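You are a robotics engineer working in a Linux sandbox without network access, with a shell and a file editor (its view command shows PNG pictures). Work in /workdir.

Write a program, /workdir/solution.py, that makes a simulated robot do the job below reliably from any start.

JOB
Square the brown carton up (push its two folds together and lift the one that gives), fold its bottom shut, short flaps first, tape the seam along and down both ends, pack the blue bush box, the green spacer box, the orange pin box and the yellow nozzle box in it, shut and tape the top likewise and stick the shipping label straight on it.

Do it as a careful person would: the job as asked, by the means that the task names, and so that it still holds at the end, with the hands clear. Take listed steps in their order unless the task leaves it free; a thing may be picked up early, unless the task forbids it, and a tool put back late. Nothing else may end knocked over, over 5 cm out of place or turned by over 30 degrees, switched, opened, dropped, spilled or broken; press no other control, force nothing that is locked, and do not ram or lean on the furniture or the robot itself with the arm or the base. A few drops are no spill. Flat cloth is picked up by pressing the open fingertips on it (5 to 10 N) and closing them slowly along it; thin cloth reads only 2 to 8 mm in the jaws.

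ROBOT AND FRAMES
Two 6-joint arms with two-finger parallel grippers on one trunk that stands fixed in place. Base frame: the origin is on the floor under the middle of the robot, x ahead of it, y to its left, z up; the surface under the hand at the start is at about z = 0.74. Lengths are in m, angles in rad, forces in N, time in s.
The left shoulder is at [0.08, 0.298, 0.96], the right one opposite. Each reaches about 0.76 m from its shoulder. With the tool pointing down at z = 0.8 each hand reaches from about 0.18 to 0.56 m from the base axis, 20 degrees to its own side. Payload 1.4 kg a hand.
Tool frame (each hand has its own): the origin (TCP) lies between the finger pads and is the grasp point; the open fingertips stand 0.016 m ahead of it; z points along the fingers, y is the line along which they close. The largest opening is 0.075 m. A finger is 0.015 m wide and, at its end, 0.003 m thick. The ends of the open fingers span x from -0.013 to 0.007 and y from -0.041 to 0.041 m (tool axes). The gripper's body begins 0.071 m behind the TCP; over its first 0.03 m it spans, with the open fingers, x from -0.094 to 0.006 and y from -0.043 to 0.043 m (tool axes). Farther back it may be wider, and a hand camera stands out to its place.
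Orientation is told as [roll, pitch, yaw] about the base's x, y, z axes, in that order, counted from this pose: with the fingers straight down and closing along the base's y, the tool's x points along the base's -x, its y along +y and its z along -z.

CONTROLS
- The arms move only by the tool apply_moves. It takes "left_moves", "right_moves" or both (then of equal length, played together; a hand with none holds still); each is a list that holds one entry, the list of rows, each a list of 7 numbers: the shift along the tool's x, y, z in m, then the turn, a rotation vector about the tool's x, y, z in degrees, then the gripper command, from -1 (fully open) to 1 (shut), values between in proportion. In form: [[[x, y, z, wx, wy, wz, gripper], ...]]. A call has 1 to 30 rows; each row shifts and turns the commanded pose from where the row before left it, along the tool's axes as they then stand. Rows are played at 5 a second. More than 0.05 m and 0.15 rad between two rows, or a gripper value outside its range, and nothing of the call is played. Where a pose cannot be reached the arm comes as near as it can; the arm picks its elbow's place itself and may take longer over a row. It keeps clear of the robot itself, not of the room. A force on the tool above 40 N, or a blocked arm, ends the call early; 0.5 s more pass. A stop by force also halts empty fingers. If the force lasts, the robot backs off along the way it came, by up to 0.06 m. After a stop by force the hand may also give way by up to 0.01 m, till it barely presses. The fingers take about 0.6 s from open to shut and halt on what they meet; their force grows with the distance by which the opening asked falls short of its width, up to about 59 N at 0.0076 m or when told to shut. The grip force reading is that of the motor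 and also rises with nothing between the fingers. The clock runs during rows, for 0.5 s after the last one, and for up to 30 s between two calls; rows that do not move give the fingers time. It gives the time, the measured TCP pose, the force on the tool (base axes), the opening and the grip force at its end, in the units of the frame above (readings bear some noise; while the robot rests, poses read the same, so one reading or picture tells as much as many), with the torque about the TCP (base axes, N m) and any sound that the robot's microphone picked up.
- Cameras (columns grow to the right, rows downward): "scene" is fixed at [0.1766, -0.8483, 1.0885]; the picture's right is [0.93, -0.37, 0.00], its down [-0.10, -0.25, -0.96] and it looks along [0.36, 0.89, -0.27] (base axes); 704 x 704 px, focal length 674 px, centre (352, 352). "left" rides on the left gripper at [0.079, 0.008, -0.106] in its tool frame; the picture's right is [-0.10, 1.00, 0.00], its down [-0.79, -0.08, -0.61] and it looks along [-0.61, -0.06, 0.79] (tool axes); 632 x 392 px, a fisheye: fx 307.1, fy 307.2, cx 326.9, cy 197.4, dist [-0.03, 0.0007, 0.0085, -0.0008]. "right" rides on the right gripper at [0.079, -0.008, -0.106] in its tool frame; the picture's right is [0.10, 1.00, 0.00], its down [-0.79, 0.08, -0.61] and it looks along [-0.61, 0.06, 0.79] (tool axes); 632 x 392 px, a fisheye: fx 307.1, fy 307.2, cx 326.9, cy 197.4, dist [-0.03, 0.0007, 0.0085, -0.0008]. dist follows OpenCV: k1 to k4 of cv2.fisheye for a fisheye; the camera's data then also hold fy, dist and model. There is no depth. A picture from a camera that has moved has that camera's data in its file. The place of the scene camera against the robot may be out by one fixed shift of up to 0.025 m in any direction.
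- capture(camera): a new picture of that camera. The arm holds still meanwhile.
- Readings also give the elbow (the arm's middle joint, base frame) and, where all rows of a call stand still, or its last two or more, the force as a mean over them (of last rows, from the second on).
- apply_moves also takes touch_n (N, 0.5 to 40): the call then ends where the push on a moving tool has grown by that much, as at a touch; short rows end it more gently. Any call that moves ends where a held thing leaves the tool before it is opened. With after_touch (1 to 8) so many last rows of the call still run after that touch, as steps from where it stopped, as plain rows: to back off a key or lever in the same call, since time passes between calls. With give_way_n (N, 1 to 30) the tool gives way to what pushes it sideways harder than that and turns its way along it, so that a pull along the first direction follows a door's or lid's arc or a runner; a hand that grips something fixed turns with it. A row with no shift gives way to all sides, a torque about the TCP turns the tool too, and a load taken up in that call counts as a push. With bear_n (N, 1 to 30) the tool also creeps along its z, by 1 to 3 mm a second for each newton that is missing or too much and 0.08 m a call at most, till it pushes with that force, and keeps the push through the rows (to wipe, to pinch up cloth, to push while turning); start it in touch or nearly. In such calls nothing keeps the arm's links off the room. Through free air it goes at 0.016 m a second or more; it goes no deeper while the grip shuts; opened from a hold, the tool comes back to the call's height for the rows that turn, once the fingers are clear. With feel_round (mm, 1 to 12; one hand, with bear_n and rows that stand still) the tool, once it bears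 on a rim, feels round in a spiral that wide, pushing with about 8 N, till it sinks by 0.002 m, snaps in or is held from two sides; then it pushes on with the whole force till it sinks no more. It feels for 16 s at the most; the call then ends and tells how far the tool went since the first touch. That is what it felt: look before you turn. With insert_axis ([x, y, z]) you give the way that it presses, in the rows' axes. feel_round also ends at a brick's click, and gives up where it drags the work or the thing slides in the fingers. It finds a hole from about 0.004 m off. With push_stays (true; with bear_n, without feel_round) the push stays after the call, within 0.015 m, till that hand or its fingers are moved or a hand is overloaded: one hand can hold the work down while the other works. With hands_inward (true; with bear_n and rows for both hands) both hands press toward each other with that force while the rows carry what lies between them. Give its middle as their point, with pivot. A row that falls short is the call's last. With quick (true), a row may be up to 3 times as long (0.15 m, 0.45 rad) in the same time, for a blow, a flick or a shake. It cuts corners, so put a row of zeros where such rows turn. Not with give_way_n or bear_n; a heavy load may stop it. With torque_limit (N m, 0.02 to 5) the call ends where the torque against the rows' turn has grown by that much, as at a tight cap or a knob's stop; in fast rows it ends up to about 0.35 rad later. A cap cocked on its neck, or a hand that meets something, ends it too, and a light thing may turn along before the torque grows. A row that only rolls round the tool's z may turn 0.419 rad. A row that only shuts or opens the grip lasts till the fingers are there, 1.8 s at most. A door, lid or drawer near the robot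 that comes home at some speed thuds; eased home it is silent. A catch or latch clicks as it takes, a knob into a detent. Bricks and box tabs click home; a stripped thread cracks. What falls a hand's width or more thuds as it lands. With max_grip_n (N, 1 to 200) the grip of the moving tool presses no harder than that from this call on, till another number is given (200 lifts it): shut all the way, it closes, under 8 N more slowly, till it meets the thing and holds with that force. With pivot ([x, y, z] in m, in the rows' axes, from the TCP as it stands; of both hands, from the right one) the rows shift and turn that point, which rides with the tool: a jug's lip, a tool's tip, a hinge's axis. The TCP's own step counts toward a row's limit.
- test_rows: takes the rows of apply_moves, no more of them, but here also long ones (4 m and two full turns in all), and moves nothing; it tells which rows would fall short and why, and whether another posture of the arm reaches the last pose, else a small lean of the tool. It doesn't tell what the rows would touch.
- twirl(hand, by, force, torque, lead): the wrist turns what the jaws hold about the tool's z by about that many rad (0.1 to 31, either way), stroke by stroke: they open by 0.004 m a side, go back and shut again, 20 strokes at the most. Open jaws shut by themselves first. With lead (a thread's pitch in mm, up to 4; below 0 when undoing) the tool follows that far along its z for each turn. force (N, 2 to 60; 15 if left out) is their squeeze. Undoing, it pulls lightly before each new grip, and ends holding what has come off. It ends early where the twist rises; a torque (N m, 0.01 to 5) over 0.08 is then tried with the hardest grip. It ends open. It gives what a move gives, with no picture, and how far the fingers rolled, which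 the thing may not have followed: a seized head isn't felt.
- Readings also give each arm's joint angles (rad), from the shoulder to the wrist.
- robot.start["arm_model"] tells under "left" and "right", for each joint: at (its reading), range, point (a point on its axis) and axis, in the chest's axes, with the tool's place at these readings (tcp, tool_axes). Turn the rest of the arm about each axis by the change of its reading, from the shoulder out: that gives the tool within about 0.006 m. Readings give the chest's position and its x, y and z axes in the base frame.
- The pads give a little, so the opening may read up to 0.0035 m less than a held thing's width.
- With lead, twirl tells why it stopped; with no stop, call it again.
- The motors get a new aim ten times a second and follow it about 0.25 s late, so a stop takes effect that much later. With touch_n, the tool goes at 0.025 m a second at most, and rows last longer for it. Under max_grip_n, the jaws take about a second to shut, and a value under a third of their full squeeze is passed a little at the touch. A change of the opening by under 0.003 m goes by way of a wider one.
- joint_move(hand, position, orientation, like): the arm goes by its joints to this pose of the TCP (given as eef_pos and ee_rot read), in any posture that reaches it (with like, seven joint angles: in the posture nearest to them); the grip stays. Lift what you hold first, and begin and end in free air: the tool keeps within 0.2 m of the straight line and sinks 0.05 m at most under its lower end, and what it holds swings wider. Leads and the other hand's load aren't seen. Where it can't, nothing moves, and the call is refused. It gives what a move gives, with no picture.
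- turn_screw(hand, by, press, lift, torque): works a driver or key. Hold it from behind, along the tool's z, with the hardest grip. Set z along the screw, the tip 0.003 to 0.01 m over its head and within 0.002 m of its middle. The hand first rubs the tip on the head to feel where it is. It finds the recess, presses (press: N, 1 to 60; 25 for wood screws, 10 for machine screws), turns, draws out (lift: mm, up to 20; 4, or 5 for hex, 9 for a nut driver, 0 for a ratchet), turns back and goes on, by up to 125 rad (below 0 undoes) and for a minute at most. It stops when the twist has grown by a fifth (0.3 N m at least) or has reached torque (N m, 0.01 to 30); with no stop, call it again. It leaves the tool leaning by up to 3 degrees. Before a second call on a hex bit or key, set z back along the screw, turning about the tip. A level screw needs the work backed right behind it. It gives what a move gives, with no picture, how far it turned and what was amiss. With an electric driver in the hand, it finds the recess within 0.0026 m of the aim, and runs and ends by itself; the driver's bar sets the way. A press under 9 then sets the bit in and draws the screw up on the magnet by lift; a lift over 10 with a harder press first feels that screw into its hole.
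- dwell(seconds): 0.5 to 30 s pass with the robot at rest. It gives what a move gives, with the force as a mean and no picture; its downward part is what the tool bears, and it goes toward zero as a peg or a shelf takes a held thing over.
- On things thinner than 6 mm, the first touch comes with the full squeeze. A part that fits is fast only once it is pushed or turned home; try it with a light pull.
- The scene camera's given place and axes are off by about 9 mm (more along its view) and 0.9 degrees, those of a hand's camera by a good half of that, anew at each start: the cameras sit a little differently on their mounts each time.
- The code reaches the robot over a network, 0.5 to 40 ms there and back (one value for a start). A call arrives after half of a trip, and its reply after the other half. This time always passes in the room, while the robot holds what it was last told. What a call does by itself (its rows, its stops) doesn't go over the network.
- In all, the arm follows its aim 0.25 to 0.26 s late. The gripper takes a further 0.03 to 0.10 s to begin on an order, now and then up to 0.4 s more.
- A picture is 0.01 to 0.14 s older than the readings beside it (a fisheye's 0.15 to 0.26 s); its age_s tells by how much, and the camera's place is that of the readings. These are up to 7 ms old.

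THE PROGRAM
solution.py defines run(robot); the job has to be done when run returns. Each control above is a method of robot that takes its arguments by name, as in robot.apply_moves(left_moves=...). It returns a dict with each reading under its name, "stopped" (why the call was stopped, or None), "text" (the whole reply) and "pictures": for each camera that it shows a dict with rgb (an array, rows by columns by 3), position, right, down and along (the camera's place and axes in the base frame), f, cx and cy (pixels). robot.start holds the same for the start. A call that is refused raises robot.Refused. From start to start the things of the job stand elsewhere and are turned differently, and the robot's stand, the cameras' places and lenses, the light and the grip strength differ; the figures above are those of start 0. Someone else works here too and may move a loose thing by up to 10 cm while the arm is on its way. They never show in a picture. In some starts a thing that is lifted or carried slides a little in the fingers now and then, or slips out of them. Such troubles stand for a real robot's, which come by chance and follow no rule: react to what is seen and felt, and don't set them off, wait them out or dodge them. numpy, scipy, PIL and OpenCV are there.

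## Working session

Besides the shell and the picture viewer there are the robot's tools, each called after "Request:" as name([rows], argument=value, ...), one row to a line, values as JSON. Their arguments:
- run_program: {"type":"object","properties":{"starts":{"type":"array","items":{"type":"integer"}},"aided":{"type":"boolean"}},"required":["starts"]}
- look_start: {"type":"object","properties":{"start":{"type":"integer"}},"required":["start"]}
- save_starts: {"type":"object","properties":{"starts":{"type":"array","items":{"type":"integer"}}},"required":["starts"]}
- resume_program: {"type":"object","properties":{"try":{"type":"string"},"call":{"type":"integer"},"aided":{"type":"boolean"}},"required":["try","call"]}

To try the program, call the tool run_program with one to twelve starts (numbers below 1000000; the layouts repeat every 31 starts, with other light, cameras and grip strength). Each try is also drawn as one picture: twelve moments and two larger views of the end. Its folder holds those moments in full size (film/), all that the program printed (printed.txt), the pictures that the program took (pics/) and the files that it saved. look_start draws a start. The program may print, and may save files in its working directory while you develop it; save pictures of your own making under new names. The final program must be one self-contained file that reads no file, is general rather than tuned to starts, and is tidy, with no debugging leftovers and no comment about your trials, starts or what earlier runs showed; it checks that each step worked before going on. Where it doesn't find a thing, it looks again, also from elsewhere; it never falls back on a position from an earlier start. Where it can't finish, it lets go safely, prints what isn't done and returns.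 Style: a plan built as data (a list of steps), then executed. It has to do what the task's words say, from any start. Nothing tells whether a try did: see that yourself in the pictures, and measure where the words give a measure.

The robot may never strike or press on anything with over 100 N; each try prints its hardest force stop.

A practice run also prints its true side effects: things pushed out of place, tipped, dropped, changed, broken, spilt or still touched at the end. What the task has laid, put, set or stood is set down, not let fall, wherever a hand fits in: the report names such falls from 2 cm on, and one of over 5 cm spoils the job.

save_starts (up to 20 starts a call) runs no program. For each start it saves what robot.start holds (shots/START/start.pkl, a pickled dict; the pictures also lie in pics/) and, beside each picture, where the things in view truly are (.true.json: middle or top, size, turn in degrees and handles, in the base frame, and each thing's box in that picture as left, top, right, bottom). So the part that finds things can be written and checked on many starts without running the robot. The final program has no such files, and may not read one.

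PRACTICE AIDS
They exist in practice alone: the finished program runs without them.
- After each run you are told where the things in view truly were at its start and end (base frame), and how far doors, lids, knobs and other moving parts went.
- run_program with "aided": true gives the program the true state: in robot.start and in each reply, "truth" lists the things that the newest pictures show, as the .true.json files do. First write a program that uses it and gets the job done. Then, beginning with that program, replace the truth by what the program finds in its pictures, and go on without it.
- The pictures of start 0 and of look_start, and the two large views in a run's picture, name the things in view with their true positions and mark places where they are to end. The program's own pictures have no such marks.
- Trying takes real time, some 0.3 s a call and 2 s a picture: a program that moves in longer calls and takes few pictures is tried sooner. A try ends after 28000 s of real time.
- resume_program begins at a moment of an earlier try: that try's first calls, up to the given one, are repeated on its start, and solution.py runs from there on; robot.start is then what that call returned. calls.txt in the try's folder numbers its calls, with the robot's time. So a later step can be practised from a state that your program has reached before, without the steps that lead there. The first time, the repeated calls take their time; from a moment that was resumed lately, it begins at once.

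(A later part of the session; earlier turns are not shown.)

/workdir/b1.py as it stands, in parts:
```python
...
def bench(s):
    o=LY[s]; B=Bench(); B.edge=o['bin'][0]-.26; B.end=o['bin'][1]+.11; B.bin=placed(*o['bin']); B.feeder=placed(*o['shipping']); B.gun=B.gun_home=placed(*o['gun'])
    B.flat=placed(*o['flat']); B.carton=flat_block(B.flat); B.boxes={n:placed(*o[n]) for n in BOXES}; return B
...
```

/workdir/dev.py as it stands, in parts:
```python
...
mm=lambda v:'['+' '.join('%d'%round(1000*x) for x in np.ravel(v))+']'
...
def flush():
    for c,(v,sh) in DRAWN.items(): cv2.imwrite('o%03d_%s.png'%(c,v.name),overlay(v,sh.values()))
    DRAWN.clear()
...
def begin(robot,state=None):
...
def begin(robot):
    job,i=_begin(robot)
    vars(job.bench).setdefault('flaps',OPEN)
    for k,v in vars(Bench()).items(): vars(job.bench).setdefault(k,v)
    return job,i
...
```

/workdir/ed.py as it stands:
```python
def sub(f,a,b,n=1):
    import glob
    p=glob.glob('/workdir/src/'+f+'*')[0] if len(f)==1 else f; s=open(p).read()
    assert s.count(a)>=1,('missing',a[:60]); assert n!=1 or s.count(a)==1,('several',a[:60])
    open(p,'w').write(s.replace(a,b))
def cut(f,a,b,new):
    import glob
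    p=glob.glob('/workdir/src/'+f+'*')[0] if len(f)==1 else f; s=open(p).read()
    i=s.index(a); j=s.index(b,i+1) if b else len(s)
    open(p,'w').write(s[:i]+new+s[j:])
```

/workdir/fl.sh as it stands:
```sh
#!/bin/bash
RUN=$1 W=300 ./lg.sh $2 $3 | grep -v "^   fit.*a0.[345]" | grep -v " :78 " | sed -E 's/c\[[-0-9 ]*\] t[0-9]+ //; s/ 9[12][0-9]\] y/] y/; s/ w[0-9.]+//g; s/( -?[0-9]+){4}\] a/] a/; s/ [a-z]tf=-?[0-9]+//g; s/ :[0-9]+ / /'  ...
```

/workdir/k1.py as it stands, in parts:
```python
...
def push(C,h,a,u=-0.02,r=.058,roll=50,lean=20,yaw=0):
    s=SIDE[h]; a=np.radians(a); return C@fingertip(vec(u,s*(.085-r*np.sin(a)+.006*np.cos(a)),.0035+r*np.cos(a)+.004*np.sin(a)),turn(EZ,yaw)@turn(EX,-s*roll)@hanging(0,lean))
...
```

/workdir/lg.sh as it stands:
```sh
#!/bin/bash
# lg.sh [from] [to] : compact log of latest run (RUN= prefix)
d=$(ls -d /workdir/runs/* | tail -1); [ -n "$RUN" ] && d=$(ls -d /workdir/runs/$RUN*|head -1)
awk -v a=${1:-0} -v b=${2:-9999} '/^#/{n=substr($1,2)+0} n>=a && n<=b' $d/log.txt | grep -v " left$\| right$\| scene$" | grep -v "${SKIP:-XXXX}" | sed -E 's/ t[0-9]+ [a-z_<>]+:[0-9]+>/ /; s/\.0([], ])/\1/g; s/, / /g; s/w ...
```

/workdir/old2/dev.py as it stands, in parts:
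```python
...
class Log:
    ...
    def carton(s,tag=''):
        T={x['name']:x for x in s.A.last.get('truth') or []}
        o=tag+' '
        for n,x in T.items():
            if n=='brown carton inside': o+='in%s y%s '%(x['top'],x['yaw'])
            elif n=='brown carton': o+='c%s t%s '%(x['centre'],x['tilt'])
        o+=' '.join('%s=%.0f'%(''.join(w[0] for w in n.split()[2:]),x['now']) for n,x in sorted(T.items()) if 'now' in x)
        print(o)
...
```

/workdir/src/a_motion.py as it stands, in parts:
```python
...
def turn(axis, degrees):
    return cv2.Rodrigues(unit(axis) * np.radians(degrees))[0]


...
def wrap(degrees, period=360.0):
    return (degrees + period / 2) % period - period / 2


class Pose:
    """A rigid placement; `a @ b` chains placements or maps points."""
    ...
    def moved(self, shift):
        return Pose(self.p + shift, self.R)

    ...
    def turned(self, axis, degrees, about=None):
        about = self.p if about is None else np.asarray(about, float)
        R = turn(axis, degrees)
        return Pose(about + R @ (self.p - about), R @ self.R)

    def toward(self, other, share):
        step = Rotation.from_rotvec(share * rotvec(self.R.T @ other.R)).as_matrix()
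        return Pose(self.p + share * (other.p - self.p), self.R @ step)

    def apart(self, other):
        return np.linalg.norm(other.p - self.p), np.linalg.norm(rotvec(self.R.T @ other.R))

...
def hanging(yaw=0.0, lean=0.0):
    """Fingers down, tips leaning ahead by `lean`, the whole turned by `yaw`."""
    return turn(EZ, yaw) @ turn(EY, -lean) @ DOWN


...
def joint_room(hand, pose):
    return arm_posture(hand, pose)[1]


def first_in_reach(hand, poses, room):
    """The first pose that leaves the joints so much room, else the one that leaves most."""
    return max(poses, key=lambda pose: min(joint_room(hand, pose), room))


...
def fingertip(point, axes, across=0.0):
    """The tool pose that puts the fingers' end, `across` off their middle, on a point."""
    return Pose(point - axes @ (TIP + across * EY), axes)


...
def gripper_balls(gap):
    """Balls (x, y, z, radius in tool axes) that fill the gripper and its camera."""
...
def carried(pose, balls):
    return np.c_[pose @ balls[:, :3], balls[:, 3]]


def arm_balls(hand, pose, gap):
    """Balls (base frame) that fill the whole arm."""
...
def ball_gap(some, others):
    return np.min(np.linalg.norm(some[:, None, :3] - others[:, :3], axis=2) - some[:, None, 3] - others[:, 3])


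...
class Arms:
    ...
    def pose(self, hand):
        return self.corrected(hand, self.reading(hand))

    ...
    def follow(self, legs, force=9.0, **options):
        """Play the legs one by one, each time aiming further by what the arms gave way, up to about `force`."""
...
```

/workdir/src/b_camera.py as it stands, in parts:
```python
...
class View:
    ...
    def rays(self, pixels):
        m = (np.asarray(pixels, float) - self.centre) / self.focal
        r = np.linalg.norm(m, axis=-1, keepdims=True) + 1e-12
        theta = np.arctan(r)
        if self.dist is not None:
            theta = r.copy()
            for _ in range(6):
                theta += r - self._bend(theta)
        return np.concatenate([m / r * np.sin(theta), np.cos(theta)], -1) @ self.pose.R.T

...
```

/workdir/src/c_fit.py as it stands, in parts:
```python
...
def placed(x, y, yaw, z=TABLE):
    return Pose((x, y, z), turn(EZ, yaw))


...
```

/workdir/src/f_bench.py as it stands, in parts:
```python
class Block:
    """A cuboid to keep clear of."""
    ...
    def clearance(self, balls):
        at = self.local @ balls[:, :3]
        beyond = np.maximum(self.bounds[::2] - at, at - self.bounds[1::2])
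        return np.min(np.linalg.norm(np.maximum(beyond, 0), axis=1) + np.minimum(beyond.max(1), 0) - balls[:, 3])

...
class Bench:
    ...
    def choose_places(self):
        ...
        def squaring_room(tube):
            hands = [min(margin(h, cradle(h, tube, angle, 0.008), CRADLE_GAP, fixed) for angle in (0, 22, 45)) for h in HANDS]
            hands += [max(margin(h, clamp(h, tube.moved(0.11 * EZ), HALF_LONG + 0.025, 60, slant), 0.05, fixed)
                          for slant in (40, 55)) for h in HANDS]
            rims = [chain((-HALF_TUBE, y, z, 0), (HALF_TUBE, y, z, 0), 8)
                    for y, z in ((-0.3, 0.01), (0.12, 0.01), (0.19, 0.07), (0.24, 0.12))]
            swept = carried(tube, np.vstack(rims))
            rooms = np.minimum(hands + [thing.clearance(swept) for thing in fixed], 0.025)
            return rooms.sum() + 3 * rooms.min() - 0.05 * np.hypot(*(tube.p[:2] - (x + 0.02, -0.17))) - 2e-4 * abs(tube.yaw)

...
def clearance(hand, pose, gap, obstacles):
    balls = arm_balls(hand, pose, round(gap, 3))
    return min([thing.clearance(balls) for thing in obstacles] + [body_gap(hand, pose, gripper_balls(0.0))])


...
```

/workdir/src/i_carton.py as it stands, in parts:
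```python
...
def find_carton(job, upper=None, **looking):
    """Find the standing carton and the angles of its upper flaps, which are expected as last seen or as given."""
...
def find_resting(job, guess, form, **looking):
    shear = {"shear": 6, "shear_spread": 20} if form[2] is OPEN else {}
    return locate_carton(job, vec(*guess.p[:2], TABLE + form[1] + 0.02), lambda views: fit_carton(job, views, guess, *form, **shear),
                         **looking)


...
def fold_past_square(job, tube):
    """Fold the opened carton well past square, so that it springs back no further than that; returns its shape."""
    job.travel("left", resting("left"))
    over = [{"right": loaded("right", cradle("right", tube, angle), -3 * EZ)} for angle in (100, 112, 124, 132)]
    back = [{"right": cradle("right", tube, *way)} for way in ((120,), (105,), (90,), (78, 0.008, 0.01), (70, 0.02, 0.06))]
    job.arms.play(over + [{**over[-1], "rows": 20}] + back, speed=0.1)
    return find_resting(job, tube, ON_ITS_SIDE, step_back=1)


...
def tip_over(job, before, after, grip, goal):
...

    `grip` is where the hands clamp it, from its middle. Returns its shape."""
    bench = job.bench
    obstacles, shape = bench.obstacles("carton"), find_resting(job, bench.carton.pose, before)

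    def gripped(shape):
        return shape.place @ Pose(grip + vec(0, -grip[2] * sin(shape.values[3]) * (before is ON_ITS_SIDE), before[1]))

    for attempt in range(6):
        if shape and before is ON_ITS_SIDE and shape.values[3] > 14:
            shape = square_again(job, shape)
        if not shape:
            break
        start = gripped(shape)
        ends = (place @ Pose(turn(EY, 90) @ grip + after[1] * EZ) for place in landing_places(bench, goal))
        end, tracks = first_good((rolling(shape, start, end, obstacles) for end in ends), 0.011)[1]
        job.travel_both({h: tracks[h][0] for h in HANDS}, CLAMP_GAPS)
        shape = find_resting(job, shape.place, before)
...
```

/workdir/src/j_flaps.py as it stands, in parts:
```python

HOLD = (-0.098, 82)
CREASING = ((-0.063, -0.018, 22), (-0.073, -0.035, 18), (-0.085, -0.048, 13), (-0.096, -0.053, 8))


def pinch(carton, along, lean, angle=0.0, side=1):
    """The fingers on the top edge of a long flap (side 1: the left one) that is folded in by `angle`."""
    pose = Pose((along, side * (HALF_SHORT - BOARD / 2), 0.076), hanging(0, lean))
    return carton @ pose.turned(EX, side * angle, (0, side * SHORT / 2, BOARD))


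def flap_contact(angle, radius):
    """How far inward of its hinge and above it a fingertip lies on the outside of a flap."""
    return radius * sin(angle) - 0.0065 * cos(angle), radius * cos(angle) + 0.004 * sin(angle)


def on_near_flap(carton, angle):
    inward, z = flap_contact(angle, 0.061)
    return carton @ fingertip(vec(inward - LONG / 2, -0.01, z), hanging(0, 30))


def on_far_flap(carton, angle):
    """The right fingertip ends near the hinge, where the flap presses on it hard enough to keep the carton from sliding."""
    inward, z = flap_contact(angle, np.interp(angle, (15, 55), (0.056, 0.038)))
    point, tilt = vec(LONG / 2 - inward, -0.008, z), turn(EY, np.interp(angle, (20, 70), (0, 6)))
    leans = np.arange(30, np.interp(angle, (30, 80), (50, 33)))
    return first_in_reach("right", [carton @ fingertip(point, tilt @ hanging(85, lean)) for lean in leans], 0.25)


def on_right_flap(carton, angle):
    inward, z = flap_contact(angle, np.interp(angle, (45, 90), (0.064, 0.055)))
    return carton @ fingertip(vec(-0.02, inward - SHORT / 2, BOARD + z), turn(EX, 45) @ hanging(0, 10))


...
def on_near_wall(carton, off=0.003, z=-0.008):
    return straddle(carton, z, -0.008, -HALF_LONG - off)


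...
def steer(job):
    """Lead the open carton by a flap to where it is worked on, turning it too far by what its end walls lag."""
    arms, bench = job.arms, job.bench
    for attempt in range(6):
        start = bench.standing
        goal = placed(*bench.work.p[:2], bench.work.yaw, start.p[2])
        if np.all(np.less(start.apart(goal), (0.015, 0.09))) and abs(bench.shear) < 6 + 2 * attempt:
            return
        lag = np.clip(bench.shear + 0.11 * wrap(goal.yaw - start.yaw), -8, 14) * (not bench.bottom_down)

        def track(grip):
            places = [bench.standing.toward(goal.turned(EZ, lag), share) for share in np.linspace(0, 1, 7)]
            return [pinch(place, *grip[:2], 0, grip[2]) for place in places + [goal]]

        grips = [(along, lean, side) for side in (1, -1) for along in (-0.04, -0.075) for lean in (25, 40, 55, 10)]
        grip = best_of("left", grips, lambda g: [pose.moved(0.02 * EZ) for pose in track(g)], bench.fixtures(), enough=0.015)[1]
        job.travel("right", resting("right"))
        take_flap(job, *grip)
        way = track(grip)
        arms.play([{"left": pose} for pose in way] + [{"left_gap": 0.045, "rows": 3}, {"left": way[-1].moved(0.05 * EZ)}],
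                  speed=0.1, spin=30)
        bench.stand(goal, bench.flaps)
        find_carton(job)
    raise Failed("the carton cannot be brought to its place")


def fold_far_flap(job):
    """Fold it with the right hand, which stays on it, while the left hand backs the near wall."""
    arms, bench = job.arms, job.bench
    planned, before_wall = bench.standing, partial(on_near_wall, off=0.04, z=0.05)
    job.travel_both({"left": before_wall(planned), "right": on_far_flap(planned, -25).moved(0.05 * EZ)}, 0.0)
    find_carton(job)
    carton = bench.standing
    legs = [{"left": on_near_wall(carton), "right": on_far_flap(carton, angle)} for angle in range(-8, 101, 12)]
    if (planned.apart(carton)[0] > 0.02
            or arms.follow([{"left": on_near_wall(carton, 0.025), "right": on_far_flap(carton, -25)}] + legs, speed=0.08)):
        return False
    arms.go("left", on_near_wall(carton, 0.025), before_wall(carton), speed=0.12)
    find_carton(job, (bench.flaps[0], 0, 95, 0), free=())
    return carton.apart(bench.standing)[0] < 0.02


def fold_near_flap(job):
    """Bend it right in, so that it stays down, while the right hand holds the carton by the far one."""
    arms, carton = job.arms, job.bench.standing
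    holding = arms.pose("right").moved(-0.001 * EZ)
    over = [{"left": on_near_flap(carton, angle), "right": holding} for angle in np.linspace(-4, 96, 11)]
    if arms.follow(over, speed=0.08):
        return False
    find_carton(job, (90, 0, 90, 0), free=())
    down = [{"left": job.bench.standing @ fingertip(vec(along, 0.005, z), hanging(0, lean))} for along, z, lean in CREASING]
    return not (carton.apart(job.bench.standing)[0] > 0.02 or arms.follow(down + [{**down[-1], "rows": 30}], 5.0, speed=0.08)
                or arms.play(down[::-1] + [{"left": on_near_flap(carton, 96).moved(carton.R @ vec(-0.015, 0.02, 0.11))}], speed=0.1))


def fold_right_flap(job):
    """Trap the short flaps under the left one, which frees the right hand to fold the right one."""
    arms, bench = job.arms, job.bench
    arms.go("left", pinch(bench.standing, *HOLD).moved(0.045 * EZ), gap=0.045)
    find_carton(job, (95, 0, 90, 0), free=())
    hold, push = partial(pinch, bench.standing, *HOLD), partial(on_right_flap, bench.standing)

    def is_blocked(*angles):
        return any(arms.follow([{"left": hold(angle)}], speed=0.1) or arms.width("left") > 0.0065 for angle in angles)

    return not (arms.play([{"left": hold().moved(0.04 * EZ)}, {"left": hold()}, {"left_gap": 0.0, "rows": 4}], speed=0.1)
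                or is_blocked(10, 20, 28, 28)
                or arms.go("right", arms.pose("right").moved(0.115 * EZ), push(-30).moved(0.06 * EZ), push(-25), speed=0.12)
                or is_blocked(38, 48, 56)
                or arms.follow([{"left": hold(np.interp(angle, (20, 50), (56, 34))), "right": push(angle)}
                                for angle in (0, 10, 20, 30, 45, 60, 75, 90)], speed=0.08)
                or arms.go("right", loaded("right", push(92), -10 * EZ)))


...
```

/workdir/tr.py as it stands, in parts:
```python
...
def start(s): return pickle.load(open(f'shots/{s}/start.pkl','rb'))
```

View /workdir/m.png

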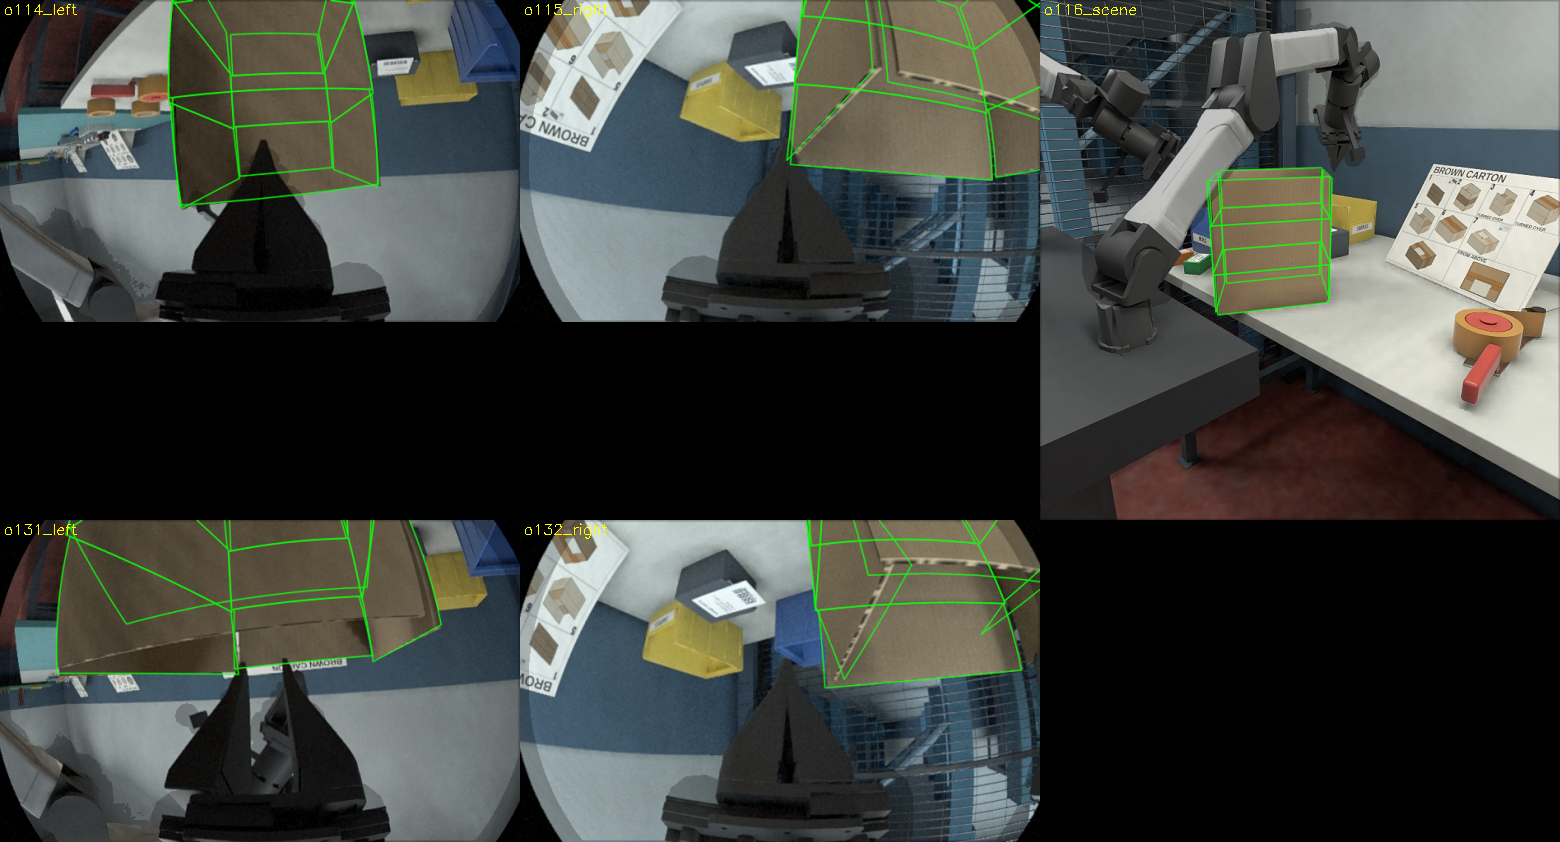

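```bash
cd /workdir && for d in runs/083* runs/080* runs/078* runs/076*; do [ -f $d/log.txt ] && grep -q "^== 4" $d/log.txt && echo ${d:5} $(awk '/fold_past_square/{p=1} /^== 5/{p=0} p' $d/log.txt | grep "rw=" | sed -E 's/^#[0-9]+ (t[0-9]+) [a-z_]+:[0-9]+>([a-z])[a-z_]+.*rw=([0-9]+).*/\1\2 \3/' | uniq -f1 | tr ' \n' '= '); done; grep "fold_past_square:" runs/083_start57/log.txt | cut -c1-150 | head -5
```

```text
083_start35 t119t=83 t125f=128 t128f=84 #71=t137=run:3=c[398=-202=742]=t0=rw=84 t146t=84 t159r=88 #91=t188=run:3=c[339=-134=876]=t90=rw=88 t190t=88 t202s=84 #102=t204=run:3=c[366=-182=876]=t90=rw=84
083_start36 t117t=85 t124f=128 t127f=85 #71=t135=run:3=c[459=-209=742]=t0=rw=85 t143t=85 t152r=90 t159r=91 #90=t183=run:3=c[347=-129=876]=t90=in[428=-162=921]=y-112.0=rw=91 t186t=91 t192t=90 t198s=79 #101=t200=run:3=c[370=-181=876]=t90=rw=79
083_start37 t152t=88 t159f=129 t162f=85 #91=t171=run:3=c[397=-206=742]=t0=rw=85 t180t=85 t192r=91 t198r=93 #111=t221=run:3=c[341=-130=876]=t90=rw=93 t223t=93 t229t=92 t234s=80 t245s=82 #132=t247=run:3=c[357=-192=876]=t90=in[397=-115=921]=y-27.0=rw=82
083_start45 t100t=86 t107f=129 t110f=86 #62=t119=run:3=c[410=-170=742]=t0=rw=86 t127t=86 t139r=90 t146r=91 #82=t171=run:3=c[349=-112=876]=t90=in[429=-145=921]=y-112.0=rw=91 t173t=91 t179t=88 t184s=86 t195s=85 #103=t197=run:3=c[380=-190=876]=t90=in[419=-112=921]=y-26.0=rw=85
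083_start46 t119t=83 t126f=127 t129f=83 #71=t138=run:3=c[404=-203=742]=t0=rw=83 t146t=83 t159r=84 t166r=86 #91=t190=run:3=c[333=-136=876]=t90=rw=86 t194t=86 t207s=84 t217s=83 #112=t218=run:3=c[355=-192=876]=t90=in[396=-116=921]=y-28.0=rw=83
083_start53 t176t=84 t182f=128 t185f=85 #97=t195=run:3=c[462=-178=742]=t0=rw=85 t202t=85 t211r=90 t217r=89 #115=t238=run:3=c[393=-111=876]=t90=rw=89 t240t=89 t246t=88 t252s=82 #126=t254=run:3=c[419=-145=876]=t90=in[466=-72=921]=y-33.0=rw=82
083_start55 t180t=84 t187f=128 t190f=85 #106=t199=run:3=c[481=-185=742]=t0=rw=85 t207t=85 t216r=89 t222r=93 t224r=92 #125=t246=run:3=c[391=-100=876]=t90=rw=92 t248t=92 t254t=91 t260s=85 #146=t272=run:3=c[418=-149=876]=t90=in[457=-72=921]=y-27.0=rw=85
083_start57 t140t=85 t146f=129 t149f=86 t154t=85 #81=t158=run:3=c[464=-168=742]=t0=in[420=-165=828]=y-93.0=rw=85 t166t=85 t176r=90 #100=t208=run:3=c[394=-105=876]=t90=rw=90 t210t=90 t221s=77 #121=t233=run:3=c[420=-150=876]=t90=rw=77
080_start35 t107t=87 t113f=128 t116f=84 #67=t125=run:3=c[396=-188=742]=t0=rw=84 t133t=84 t146r=88 t153r=89 #88=t180=run:3=c[299=-125=876]=t90=rw=89 t182t=89 t194s=81 #99=t195=run:3=c[361=-190=876]=t90=rw=81
080_start37 t127t=85 t134f=129 t137f=85 #78=t146=run:3=c[391=-201=742]=t0=rw=85 t154t=85 t166r=90 t172r=94 #98=t195=run:3=c[342=-128=876]=t90=rw=94 t197t=94 t209s=78 t220s=82 #119=t221=run:3=c[367=-196=876]=t90=in[407=-118=921]=y-27.0=rw=82
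080_start52 t95t=87 t101f=127 t104f=84 #67=t114=run:3=c[378=-169=742]=t0=rw=84 t122t=84 t132r=85 t138r=89 #86=t161=run:3=c[332=-132=876]=t90=in[416=-151=921]=y-102.0=rw=89 t164t=89 t175s=86 t182t=84 #107=t187=run:3=c[361=-186=876]=t90=in[405=-111=921]=y-30.0=rw=84
080_start53 t162t=88 t168f=127 t171f=84 #93=t180=run:3=c[460=-176=742]=t0=rw=84 t188t=84 t198r=90 t204r=88 #111=t225=run:3=c[394=-110=876]=t90=rw=88 t227t=88 t238s=84 #122=t240=run:3=c[417=-145=876]=t90=in[464=-72=921]=y-33.0=rw=84
078_start13 t113t=91 t120f=128 t123f=86 t126t=85 #67=t131=run:3=c[367=-258=742]=t0=rw=85 t140t=85 t157r=89 #85=t176=run:3=c[339=-195=876]=t90=in[420=-226=921]=y-111.0=rw=89 t179t=89 t191s=75 t202s=79 #106=t204=run:3=c[356=-190=876]=t90=in[399=-115=921]=y-30.0=rw=79
078_start17 t144t=90 t150f=128 t153f=85 #78=t161=run:3=c[377=-251=742]=t0=rw=85 t179t=85 t186r=88 #95=t205=run:3=c[339=-156=876]=t90=in[420=-187=921]=y-111.0=rw=88 t208t=88 t215t=87 t221s=76 t229t=77 t232s=78 #116=t234=run:3=c[353=-187=876]=t90=in[396=-112=921]=y-30.0=rw=78
078_start22 t167t=88 t174f=129 t177f=86 t180t=85 #93=t184=run:3=c[462=-183=742]=t0=rw=85 t192t=85 t206r=87 #111=t228=run:3=c[392=-113=876]=t90=rw=87 t230t=87 t240s=85 t250s=82 #132=t251=run:3=c[422=-144=876]=t90=in[464=-68=921]=y-29.0=rw=82
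078_start3 t70t=88 t76f=128 t79f=84 #47=t88=run:3=c[413=-140=742]=t0=rw=84 t96t=84 t114r=88 #67=t138=run:3=c[340=-111=876]=t90=rw=88 t141t=88 t146t=87 t152s=84 #78=t153=run:3=c[372=-184=876]=t90=rw=84
078_start4 t112t=92 t118f=128 t122f=86 #67=t130=run:3=c[390=-163=742]=t0=rw=86 t138t=86 t154r=88 t155r=89 #85=t176=run:3=c[335=-111=876]=t90=rw=89 t178t=89 t183t=88 t189s=86 t199s=85 #106=t200=run:3=c[361=-189=876]=t90=in[404=-114=921]=y-29.0=rw=85
076_start13 t112t=91 t118f=129 t121f=85 #67=t129=run:3=c[371=-249=742]=t0=rw=85 t138t=85 t153r=89 #84=t174=run:3=c[318=-154=876]=t90=rw=89 t177t=89 t190s=85 #95=t191=run:3=c[345=-183=876]=t90=rw=85
076_start17 t143t=88 t150f=128 t153f=85 #78=t161=run:3=c[376=-254=742]=t0=rw=85 t170t=85 t185r=89 #95=t206=run:3=c[321=-157=876]=t90=rw=89 t211t=89 t218t=88 t224s=85 t234s=84 #116=t236=run:3=c[340=-187=876]=t90=in[383=-112=921]=y-30.0=rw=84
076_start21 t93t=87 t100f=128 t103f=84 #61=t112=run:3=c[380=-151=742]=t0=rw=84 t119t=84 #80=t159=run:3=c[312=-121=876]=t90=rw=84 t161t=84 t173s=82 #91=t174=run:3=c[342=-192=876]=t90=rw=82
076_start3 t68t=85 t75f=127 t78f=85 #47=t86=run:3=c[413=-143=742]=t0=rw=85 t94t=85 t113r=87 #67=t137=run:3=c[339=-106=876]=t90=rw=87 t139t=87 t152s=81 #78=t153=run:3=c[374=-174=876]=t90=in[421=-102=921]=y-33.0=rw=81
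076_start4 t109t=92 t116f=128 t118f=85 #67=t127=run:3=c[391=-158=742]=t0=rw=85 t136t=85 t151r=89 t153r=90 #85=t176=run:3=c[315=-144=876]=t90=rw=90 t181t=90 t194s=80 t204s=81 #106=t206=run:3=c[340=-192=876]=t90=in[382=-116=921]=y-29.0=rw=81
#73 t140 fold_past_square:200>travel:78 |l [276 329 1020] F[-1 0 -2] w2.3 c[469 -121 742] t0 in[425 -119 828] y-93.0 rw=85
#74 t146 square_up:228>fold_past_square:203 |r [458 -172 903] F[-3 1 0] w31.9 c[464 -162 742] t0 in[420 -159 828] y-93.0 rw=129
#75 t149 square_up:228>fold_past_square:203 |r [454 -328 977] F[-4 2 -1] w31.9 c[464 -168 742] t0 in[420 -165 828] y-93.0 rw=86
```

```bash
cd /workdir && cat > e.py <<'E'
from ed import *
sub('j','''to where it is worked on, turning it too far by what its end walls lag."""''','''to where it is worked on."""''')
sub('j','for attempt in range(6):\n        start','for _ in range(6):\n        start')
sub('j',' and abs(bench.shear) < 6 + 2 * attempt:',':')
sub('j','''        lag = np.clip(bench.shear + 0.11 * wrap(goal.yaw - start.yaw), -8, 14) * (not bench.bottom_down)
''','')
sub('j','''            places = [bench.standing.toward(goal.turned(EZ, lag), share) for share in np.linspace(0, 1, 7)]
            return [pinch(place, *grip[:2], 0, grip[2]) for place in places + [goal]]
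''','''            return [pinch(bench.standing.toward(goal, share), *grip[:2], 0, grip[2]) for share in np.linspace(0, 1, 7)]
''')
sub('j','np.interp(angle, (15, 55), (0.056, 0.038))','np.interp(angle, (0, 45, 90), (0.06, 0.066, 0.04))')
sub('j','for angle in range(-8, 101, 12)]','for angle in (-8, 4, 16, 28, 38, 45, 45, 55, 65, 76, 88, 100)]')
sub('j','''    legs = [{"left": on_near_wall(carton), "right": on_far_flap(carton, angle)} for''','''    legs = [{"left": on_near_wall(carton), "right": on_far_flap(carton, angle)}
            for''')
sub('j','''    find_carton(job, (bench.flaps[0], 0, 95, 0), free=())
    return carton.apart(bench.standing)[0] < 0.02
''','''    return has_folded(job, "right", (bench.flaps[0], 0, 95, 0))
''')
sub('j','def fold_far_flap','''def has_folded(job, hand, angles):
    """Whether the fingertips have got in over the end wall, rather than pushed the carton away."""
    find_carton(job, angles, free=())
    along, _, z = job.bench.standing.inv() @ job.arms.pose(hand) @ TIP
    return abs(along) < LONG / 2 - 0.02 and z < 0.02


def fold_far_flap''')
sub('j','''    if arms.follow(over, speed=0.08):
        return False
    find_carton(job, (90, 0, 90, 0), free=())
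''','''    if arms.follow(over, speed=0.08) or not has_folded(job, "left", (90, 0, 90, 0)):
        return False
''')
sub('j','''    return not (carton.apart(job.bench.standing)[0] > 0.02 or arms.follow(down''','''    return not (arms.follow(down''')
sub('i','for angle in (100, 112, 124, 132)]','for angle in (100, 112, 124, 132, 140)]')
sub('i','((120,), (105,), (90,), (78, 0.008, 0.01), (70, 0.02, 0.06))','((125,), (110,), (95,), (82, 0.008, 0.01), (72, 0.02, 0.06))')
sub('i','{"shear": 6, "shear_spread": 20}','{"shear_spread": 20}')
sub('i','shape.values[3] > 14','shape.values[3] > 7')
sub('f','(0.19, 0.07), (0.24, 0.12)','(0.2, 0.07), (0.255, 0.11)')
E
python3 e.py; cat b1.py | head -30
```

```text
from dev import *
LY=pickle.load(open('layouts.pk','rb'))
LY[24]['gun'][0]=.5; LY[3]['bin'][0]=.57
def bench(s):
    o=LY[s]; B=Bench(); B.edge=o['bin'][0]-.26; B.end=o['bin'][1]+.11; B.bin=placed(*o['bin']); B.feeder=placed(*o['shipping']); B.gun=B.gun_home=placed(*o['gun'])
    B.flat=placed(*o['flat']); B.carton=flat_block(B.flat); B.boxes={n:placed(*o[n]) for n in BOXES}; return B
if __name__=='__main__':
  for s in map(int,sys.argv[1:]):
    t=time.time(); B=bench(s); B.choose_places(); o='%d e%.2f sq%s %d w%s'%(s,B.edge,B.squaring.p[:2].round(2),round(B.squaring.yaw),B.work.p[:2].round(2))
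    for _ in range(7):
        todo=[n for n in BOXES if B.in_the_way(n,B.boxes[n]) or not B.handy(n,B.boxes[n])]
        if not todo: break
        for h,n in product(HANDS,todo):
            r=B.route_for(n,h)
            if r: break
        if not r and B.flat and not any(B.in_the_way(n,B.boxes[n]) for n in todo): B.flat=None; B.stand(B.work.moved(.1*EZ),OPEN); o+=' LATER'; continue
        if not r: o+=' STUCK %s'%[(n,B.boxes[n].p[:2].round(2).tolist()) for n in todo]; break
        g=B.boxes[n].inv()@r[0][0]
        o+=' | %s%s l%.0f r%.0f->%s'%(h[0].upper(),n[0],np.degrees(np.arccos(-r[0][2].R[2,2])),np.degrees(np.arcsin(g.R[2,1])),r[1].p[:2].round(2)); B.boxes[n]=r[1]
    print(o,'%.0fs'%(time.time()-t),flush=True)
```

Request:
resume_program(try="083_start57", call=100, aided=true)

```text
start 57: the program ran to its end; ended at 611 s after 427 calls; force stops 0; side effects: none; picture: runs/086_start57/film.png
truly, at the start (base frame, m): brown carton middle [0.48, -0.205, 0.742], turned -75.0 degrees; blue bush box middle [0.457, 0.002, 0.759], turned 176.0 degrees; brown carton inside top [0.437, -0.217, 0.828], turned -75.0 degrees; green spacer box middle [0.43, 0.169, 0.757], turned -56.0 degrees; orange pin box middle [0.633, -0.02, 0.755], turned 93.0 degrees; yellow nozzle box middle [0.604, 0.108, 0.758], turned 130.0 degrees; shipping label middle [0.746, 0.049, 0.815], turned -97.0 degrees; brown carton left bottom flap middle [0.384, -0.194, 0.749], turned to 0.0 degrees (shut 90.0, open 0.0); brown carton front bottom flap middle [0.389, -0.229, 0.742], turned to 0.0 degrees (shut 90.0, open 0.0); brown carton left wall middle [0.471, -0.171, 0.749], turned to 2.0 degrees (shut 90.0, open 0.0); brown carton back bottom flap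 middle [0.433, -0.394, 0.752], turned to 0.0 degrees (shut 90.0, open 0.0); brown carton left top flap middle [0.558, -0.148, 0.749], turned to 0.0 degrees (shut 90.0, open 0.0); brown carton front top flap middle [0.57, -0.181, 0.742], turned to 0.0 degrees (shut 90.0, open 0.0); brown carton back wall middle [0.524, -0.369, 0.752], turned to 178.0 degrees (shut 90.0, open 0.0); brown carton right bottom flap middle [0.446, -0.426, 0.745], turned to -0.0 degrees (shut 90.0, open 0.0); brown carton back top flap middle [0.614, -0.345, 0.752], turned to 0.0 degrees (shut 90.0, open 0.0)
truly, at the end (base frame, m): brown carton middle [0.514, -0.197, 0.876], turned -27.0 degrees; blue bush box middle [0.422, 0.335, 0.759], turned -91.0 degrees; brown carton inside top [0.553, -0.12, 0.921], turned -27.0 degrees; green spacer box middle [0.43, 0.169, 0.757], turned -56.0 degrees; orange pin box middle [0.419, 0.259, 0.755], turned 89.0 degrees; yellow nozzle box middle [0.508, 0.122, 0.758], turned 89.0 degrees; shipping label middle [0.746, 0.049, 0.815], turned -97.0 degrees; brown carton left bottom flap middle [0.448, -0.067, 0.966], turned to 1.5 degrees (shut 90.0, open 0.0); brown carton front bottom flap middle [0.514, -0.197, 0.97], turned to 0.1 degrees (shut 90.0, open 0.0); brown carton back bottom flap middle [0.598, -0.045, 0.97], turned to -0.0 degrees (shut 90.0, open 0.0); brown carton right bottom flap middle [0.632, -0.157, 0.943], turned to 62.7 degrees (shut 90.0, open 0.0); brown carton left wall middle [0.447, -0.067, 0.876], turned to 87.5 degrees (shut 90.0, open 0.0); brown carton back wall middle [0.598, -0.045, 0.876], turned to 92.5 degrees (shut 90.0, open 0.0); brown carton right wall middle [0.665, -0.176, 0.876], turned to 87.5 degrees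 (shut 90.0, open 0.0); brown carton left top flap middle [0.448, -0.067, 0.787], turned to 0.0 degrees (shut 90.0, open 0.0); brown carton front top flap middle [0.515, -0.197, 0.783], turned to 0.9 degrees (shut 90.0, open 0.0)
truly, parts that move: brown carton left bottom flap turns from 90 (shut) to 0 (open) degrees: 0 at the start, -0.4 to 11.7 on the way, 1.5 at the end; brown carton front bottom flap turns from 90 (shut) to 0 (open) degrees: 0 at the start, -0.7 to 1 on the way, 0.1 at the end; brown carton left wall turns from 90 (shut) to 0 (open) degrees: 2 at the start, 2 to 90.4 on the way, 87.5 at the end; brown carton back bottom flap turns from 90 (shut) to 0 (open) degrees: 0 at the start, -7.9 to 2.2 on the way, -0 at the end; brown carton left top flap turns from 90 (shut) to 0 (open) degrees: 0 at the start, 0 to 0 on the way, 0 at the end; brown carton front top flap turns from 90 (shut) to 0 (open) degrees: 0 at the start, 0 to 1.3 on the way, 0.9 at the end; brown carton back wall turns from 90 (shut) to 0 (open) degrees: 178 at the start, 89.6 to 178 on the way, 92.5 at the end; brown carton right bottom flap turns from 90 (shut) to 0 (open) degrees: -0 at the start, -0 to 104.4 on the way, 62.7 at the end
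from 083_start57/state_04_100_208.0.pk 0.0006
4#121 FAILED 5 #527 the flaps do not fold
```

```bash
cd /workdir && ./fl.sh 086 100 175
```

```text
   fit card [479 -123] [-102 -2 -4 -1 1 -1] a0.90 n400
#106 |l [400 -72 997] F[-1 2 0] in[476 -123] y-102 rw=89
   fit card [472 -86] [-31 12 -0 -0 -0 -3] a0.85 n415
#116 |l [485 8 995] F[-1 0 0] in[457 -79] y-32 bbf=-3 rw=77
   fit card [467 -76] [-29 8 0 -1 -0 1] a0.88 n399
#121 t238 rw=80
== 5 fold the bottom shut
   fit card [470 -81] [-29 10 -1 2 -1 1] a0.93 n361
#127 |l [324 -12 924] F[-1 1 1] |r [591 -168 987] F[-1 0 0] rw=80
#128 |l [342 -20 920] F[-2 1 0] |r [577 -160 992] F[4 0 1] rw=80
#129 |l [344 -22 921] F[0 -1 1] |r [569 -156 996] F[-6 -1 -2] rbf=3 rw=80
#130 |l [343 -22 921] F[0 -1 2] |r [560 -148 997] F[3 -1 0] rbf=10 rw=79
#131 |l [341 -22 920] F[-1 1 1] |r [552 -143 997] F[8 -1 4] rbf=14 rw=79
#132 |l [342 -20 920] F[-5 3 0] |r [547 -137 994] F[-2 -4 -1] rbf=19 rw=78
#133 |l [342 -20 920] F[-2 1 1] |r [535 -134 986] F[8 -2 3] bbf=-4 rbf=35 rw=81
#134 |l [342 -20 920] F[-5 5 1] |r [533 -134 986] F[7 -3 2] bbf=-3 rbf=36 rw=82
#135 |l [342 -20 920] F[-5 5 4] |r [526 -129 976] F[4 -2 7] bbf=-6 rbf=50 rw=82
#136 |l [344 -20 920] F[-3 1 3] |r [524 -127 968] F[-2 -4 11] bbf=-8 rbf=59 rw=83
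#137 |l [344 -22 921] F[-4 4 -2] |r [520 -126 948] F[1 0 4] rbf=84 rw=88
#138 |l [344 -24 923] F[-2 3 0] |r [522 -130 942] F[-5 -1 2] rbf=91 rw=88
#139 |l [345 -24 923] F[0 -1 0] |r [524 -132 932] F[4 1 5] rbf=103 rw=88
#140 |l [311 -5 980] F[0 2 -2] rbf=103 rw=88
   fit card [469 -79] [-31 1 -2 -0 95 1] a0.87 n337
#144 |l [344 -21 995] F[-3 2 -2] |r [524 -131 931] F[1 1 3] rw=88
#145 |l [351 -26 995] F[-3 5 -1] |r [524 -131 931] F[3 1 4] lbf=6 rw=88
#146 |l [361 -31 992] F[-5 3 -2] |r [528 -133 930] F[-6 -1 1] lbf=9 rw=88
#147 |l [369 -36 989] F[1 -2 3] |r [528 -132 932] F[6 1 3] lbf=10 rw=88
#148 |l [378 -42 984] F[-5 3 1] |r [527 -132 932] F[-3 0 2] lbf=11 rw=88
#149 |l [388 -47 979] F[-3 2 -1] |r [522 -132 928] F[4 2 1] rw=88
#150 |l [396 -52 971] F[-1 2 1] |r [521 -132 930] F[-7 -1 -2] lbf=2 rw=88
#151 |l [399 -53 962] F[-3 3 1] |r [524 -131 930] F[-4 -1 0] lbf=3 rw=88
#152 |l [404 -56 951] F[0 0 2] |r [524 -131 930] F[6 0 0] lbf=3 rw=87
#153 |l [406 -57 943] F[-1 0 2] |r [524 -132 930] F[3 1 0] lbf=2 rw=87
#154 |l [408 -59 933] F[-4 5 3] |r [524 -132 930] F[3 2 1] lbf=9 rw=87
   fit card [544 -124] [-27 4 90 1 90 -0] a0.80 n403
#158 |l [409 -60 934] F[-2 2 0] lbf=2 rw=87
#159 |l [410 -63 1038] F[-4 4 -3] rw=87
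#160 |r [523 -132 1039] F[-7 -1 -3] rw=87
   fit card [553 -126] [-27 4 45 0 59 1] a0.88 n313
#169 |l [554 -39 994] F[-2 1 1] rbf=60 rw=88
```

```bash
cd /workdir && cat > e.py <<'E'
from ed import *
cut('j','def on_far_flap','def on_right_flap','''def hook_gap(angle):
    return 0.055 * (angle > 70)


def on_far_flap(carton, angle):
    """In the end the right hand opens: one finger stays on the flap, the other hooks behind the far wall."""
    inward, z = flap_contact(angle, np.interp(angle, (0, 45, 90, 97, 100), (0.06, 0.066, 0.04, 0.04, 0.05)))
    point, tilt = vec(LONG / 2 - inward, -0.008, z), turn(EY, np.interp(angle, (20, 70, 97), (0, 6, 14)))
    leans = np.arange(30, np.interp(angle, (30, 80), (50, 38)))
    poses = [carton @ fingertip(point, tilt @ hanging(85, lean), hook_gap(angle) / 2) for lean in leans]
    return first_in_reach("right", poses, 0.2)


''')
sub('j','''"right": on_far_flap(carton, angle)}
            for angle in (-8, 4, 16, 28, 38, 45, 45, 55, 65, 76, 88, 100)]''','''"right": on_far_flap(carton, angle), "right_gap": hook_gap(angle)}
            for angle in (*FOLDING, 100)]''')
sub('j','for angle in np.linspace(-4, 96, 11)]','for angle in FOLDING]')
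sub('j','HOLD = (-0.098, 82)\n','HOLD = (-0.098, 82)\nFOLDING = (-8, 4, 16, 28, 38, 45, 45, 55, 65, 76, 88, 97)\n')
sub('j','push(-30).moved(0.06 * EZ), push(-25), speed=0.12)','push(-30).moved(0.06 * EZ), push(-25), gap=0.0, speed=0.12)')
E
python3 e.py; cat > t.py <<'E'
from dev import *
for x,y in((.41,-.12),(.47,-.07),(.48,-.06)):
  for z in(.9235,.8395):
    K=placed(x,y,-28,z); o=''
    for a in(-25,16,45,76,97,100):
        P=on_far_flap(K,a); b=carried(K.inv()@P,gripper_balls(hook_gap(a))); 
        o+=' %d:j%.2f l%.0f c%.0f'%(a,joint_room('right',P),np.degrees(np.arccos(-P.R[2,2])),1000*Block(Pose(),(-.12,.12,-.0885,-.085,0,.09)).clearance(b))
    R=arm_balls('right',P,.055)
    print(x,y,z,o,mm([ball_gap(R,arm_balls('left',q,g)) for q,g in[(on_near_flap(K,97),0),(K@fingertip(vec(-.096,.005,-.053),hanging(0,8)),0),(K@fingertip(vec(-.063,.005,-.018),hanging(0,22)),0),(pinch(K,*HOLD,28),0)]]))
E
python3 t.py; cat > solution.py <<'E'
import sys; sys.path.insert(0,'/workdir')
from dev import *
def run(robot):
    job,i=begin(robot)
    try: print([part(job) for part in (fold_far_flap, fold_near_flap, fold_right_flap, fold_left_flap)])
    except Failed as e: print(e)
    flush()
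E
```

```text
0.41 -0.12 0.9235  -25:j0.33 l30 c45 16:j0.42 l30 c44 45:j0.48 l30 c38 76:j0.47 l30 c23 97:j0.38 l32 c16 100:j0.43 l32 c13 [76 69 69 157]
0.41 -0.12 0.8395  -25:j0.68 l30 c45 16:j0.76 l30 c44 45:j0.80 l30 c38 76:j0.77 l30 c23 97:j0.68 l32 c16 100:j0.72 l32 c13 [83 69 69 157]
0.47 -0.07 0.9235  -25:j0.23 l43 c26 16:j0.20 l35 c39 45:j0.21 l30 c38 76:j0.21 l33 c19 97:j0.23 l38 c14 100:j0.25 l36 c12 [84 64 70 158]
0.47 -0.07 0.8395  -25:j0.21 l32 c42 16:j0.52 l30 c44 45:j0.67 l30 c38 76:j0.51 l30 c23 97:j0.25 l32 c16 100:j0.38 l32 c13 [83 65 69 157]
0.48 -0.06 0.9235  -25:j0.25 l46 c22 16:j0.21 l38 c36 45:j0.21 l33 c34 76:j0.21 l36 c15 97:j0.07 l38 c14 100:j0.21 l38 c11 [84 63 70 159]
0.48 -0.06 0.8395  -25:j0.25 l36 c37 16:j0.35 l30 c44 45:j0.60 l30 c38 76:j0.34 l30 c23 97:j0.25 l34 c17 100:j0.21 l32 c13 [83 65 69 157]
```

Request:
resume_program(try="083_start57", call=121, aided=true)

```text
start 57: the program ran to its end; ended at 301 s after 41 calls; force stops 0; side effects: pk carton left bottom is still touched; pk carton right bottom is still touched; picture: runs/087_start57/film.png
truly, at the start (base frame, m): brown carton middle [0.48, -0.205, 0.742], turned -75.0 degrees; blue bush box middle [0.457, 0.002, 0.759], turned 176.0 degrees; brown carton inside top [0.437, -0.217, 0.828], turned -75.0 degrees; green spacer box middle [0.43, 0.169, 0.757], turned -56.0 degrees; orange pin box middle [0.633, -0.02, 0.755], turned 93.0 degrees; yellow nozzle box middle [0.604, 0.108, 0.758], turned 130.0 degrees; shipping label middle [0.746, 0.049, 0.815], turned -97.0 degrees; brown carton left bottom flap middle [0.384, -0.194, 0.749], turned to 0.0 degrees (shut 90.0, open 0.0); brown carton front bottom flap middle [0.389, -0.229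, 0.742], turned to 0.0 degrees (shut 90.0, open 0.0); brown carton left wall middle [0.471, -0.171, 0.749], turned to 2.0 degrees (shut 90.0, open 0.0); brown carton back bottom flap middle [0.433, -0.394, 0.752], turned to 0.0 degrees (shut 90.0, open 0.0); brown carton left top flap middle [0.558, -0.148, 0.749], turned to 0.0 degrees (shut 90.0, open 0.0); brown carton front top flap middle [0.57, -0.181, 0.742], turned to 0.0 degrees (shut 90.0, open 0.0); brown carton back wall middle [0.524, -0.369, 0.752], turned to 178.0 degrees (shut 90.0, open 0.0); brown carton right bottom flap middle [0.446, -0.426, 0.745], turned to -0.0 degrees (shut 90.0, open 0.0); brown carton back top flap middle [0.614, -0.345, 0.752], turned to 0.0 degrees (shut 90.0, open 0.0)
truly, at the end (base frame, m): brown carton middle [0.437, -0.079, 0.916], turned -68.0 degrees; green spacer box middle [0.43, 0.169, 0.757], turned -56.0 degrees; orange pin box middle [0.419, 0.259, 0.755], turned 89.0 degrees; yellow nozzle box middle [0.508, 0.122, 0.758], turned 89.0 degrees; brown carton right bottom flap middle [0.548, -0.126, 0.914], turned to 97.6 degrees (shut 90.0, open 0.0); brown carton left bottom flap middle [0.495, 0.013, 1.05], turned to 6.9 degrees (shut 90.0, open 0.0); brown carton left wall middle [0.476, 0.056, 0.974], turned to 92.1 degrees (shut 90.0, open 0.0); brown carton right wall middle [0.556, -0.142, 0.857], turned to 92.1 degrees (shut 90.0, open 0.0); brown carton front bottom flap middle [0.455, -0.12, 0.998], turned to 0.1 degrees (shut 90.0, open 0.0); brown carton back bottom flap middle [0.614, -0.048, 0.998], turned to -1.3 degrees (shut 90.0, open 0.0); brown carton back wall middle [0.595, -0.007, 0.916], turned to 87.9 degrees (shut 90.0, open 0.0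); brown carton left top flap middle [0.458, 0.095, 0.895], turned to 0.0 degrees (shut 90.0, open 0.0); brown carton right top flap middle [0.538, -0.103, 0.778], turned to -0.0 degrees (shut 90.0, open 0.0); brown carton front top flap middle [0.418, -0.038, 0.833], turned to -0.1 degrees (shut 90.0, open 0.0); label feeder middle [0.772, 0.046, 0.777], turned -97.0 degrees; notes bin middle [0.62, 0.265, 0.802], turned -90.0 degrees
truly, parts that move: brown carton left bottom flap turns from 90 (shut) to 0 (open) degrees: 0 at the start, -0.4 to 18.5 on the way, 6.9 at the end; brown carton front bottom flap turns from 90 (shut) to 0 (open) degrees: 0 at the start, 0 to 0.1 on the way, 0.1 at the end; brown carton left wall turns from 90 (shut) to 0 (open) degrees: 2 at the start, 2 to 92.2 on the way, 92.1 at the end; brown carton back bottom flap turns from 90 (shut) to 0 (open) degrees: 0 at the start, -12.4 to 0 on the way, -1.3 at the end; brown carton left top flap turns from 90 (shut) to 0 (open) degrees: 0 at the start, 0 to 0 on the way, 0 at the end; brown carton front top flap turns from 90 (shut) to 0 (open) degrees: 0 at the start, -6.4 to 2 on the way, -0.1 at the end; brown carton back wall turns from 90 (shut) to 0 (open) degrees: 178 at the start, 87.9 to 178 on the way, 87.9 at the end; brown carton right bottom flap turns from 90 (shut) to 0 (open) degrees: -0 at the start, -0 to 97.8 on the way, 97.6 at the end
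from 083_start57/state_05_121_233.2.pk 0.0007
the carton does not stand as it should
```

```bash
cd /workdir && ./fl.sh 087 134 200 | sed -E 's/\|([lr]) \[([-0-9 ]*)\]/\1\2/g'
```

```text
#134 l351 -24 919 F[-5 4 3] r545 -137 984 F[4 -4 3] bbf=-5 rbf=35 rw=79
#135 l351 -24 919 F[-6 5 2] r539 -133 978 F[6 -5 6] bbf=-8 rbf=44 rw=80
#136 l352 -25 919 F[-6 5 2] r535 -129 969 F[7 -4 14] bbf=-12 rbf=56 rw=80
#137 l352 -26 919 F[-5 4 1] r546 -142 946 F[2 0 5] rbf=80 rw=88
#138 l356 -30 926 F[-3 2 0] r557 -146 943 F[-5 -2 14] rbf=80 rw=88
#139 l356 -31 927 F[-1 1 2] r573 -147 938 F[-2 -3 19] rbf=87 rw=88
#140 l353 -28 922 F[-1 3 0] r562 -144 937 F[-2 -2 21] rbf=85 rw=88
#141 l321 -10 979 F[1 0 -4] rbf=85 rw=88
   fit card [488 -84] [-36 2 2 2 1 2] a0.67 n270
#145 l366 -14 994 F[-5 3 -2] r555 -143 941 F[0 1 18] lbf=2 rbf=81 rw=88
#146 l376 -19 996 F[-4 3 0] r557 -144 941 F[1 -2 18] lbf=8 rbf=82 rw=88
#147 l384 -26 992 F[-4 4 0] r565 -148 940 F[2 -1 16] lbf=8 rbf=88 rw=88
#148 l392 -31 987 F[0 0 4] r572 -149 938 F[2 -4 13] lbf=8 rbf=93 rw=88
#149 l394 -34 982 F[-7 5 4] r574 -150 937 F[5 -5 13] lbf=9 rbf=94 rw=88
#150 l392 -34 976 F[-15 9 10] r572 -147 937 F[1 -6 11] lbf=12 rbf=92 rw=88
#151 l391 -33 974 F[-17 8 13] r571 -146 938 F[3 -7 12] lbf=14 rbf=92 rw=88
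#152 l399 -30 960 F[-17 11 4] r576 -146 939 F[4 -5 8] lbf=18 rbf=89 rw=88
#153 l460 39 1040 F[2 0 2] lbf=7 rbf=98 rw=92
```

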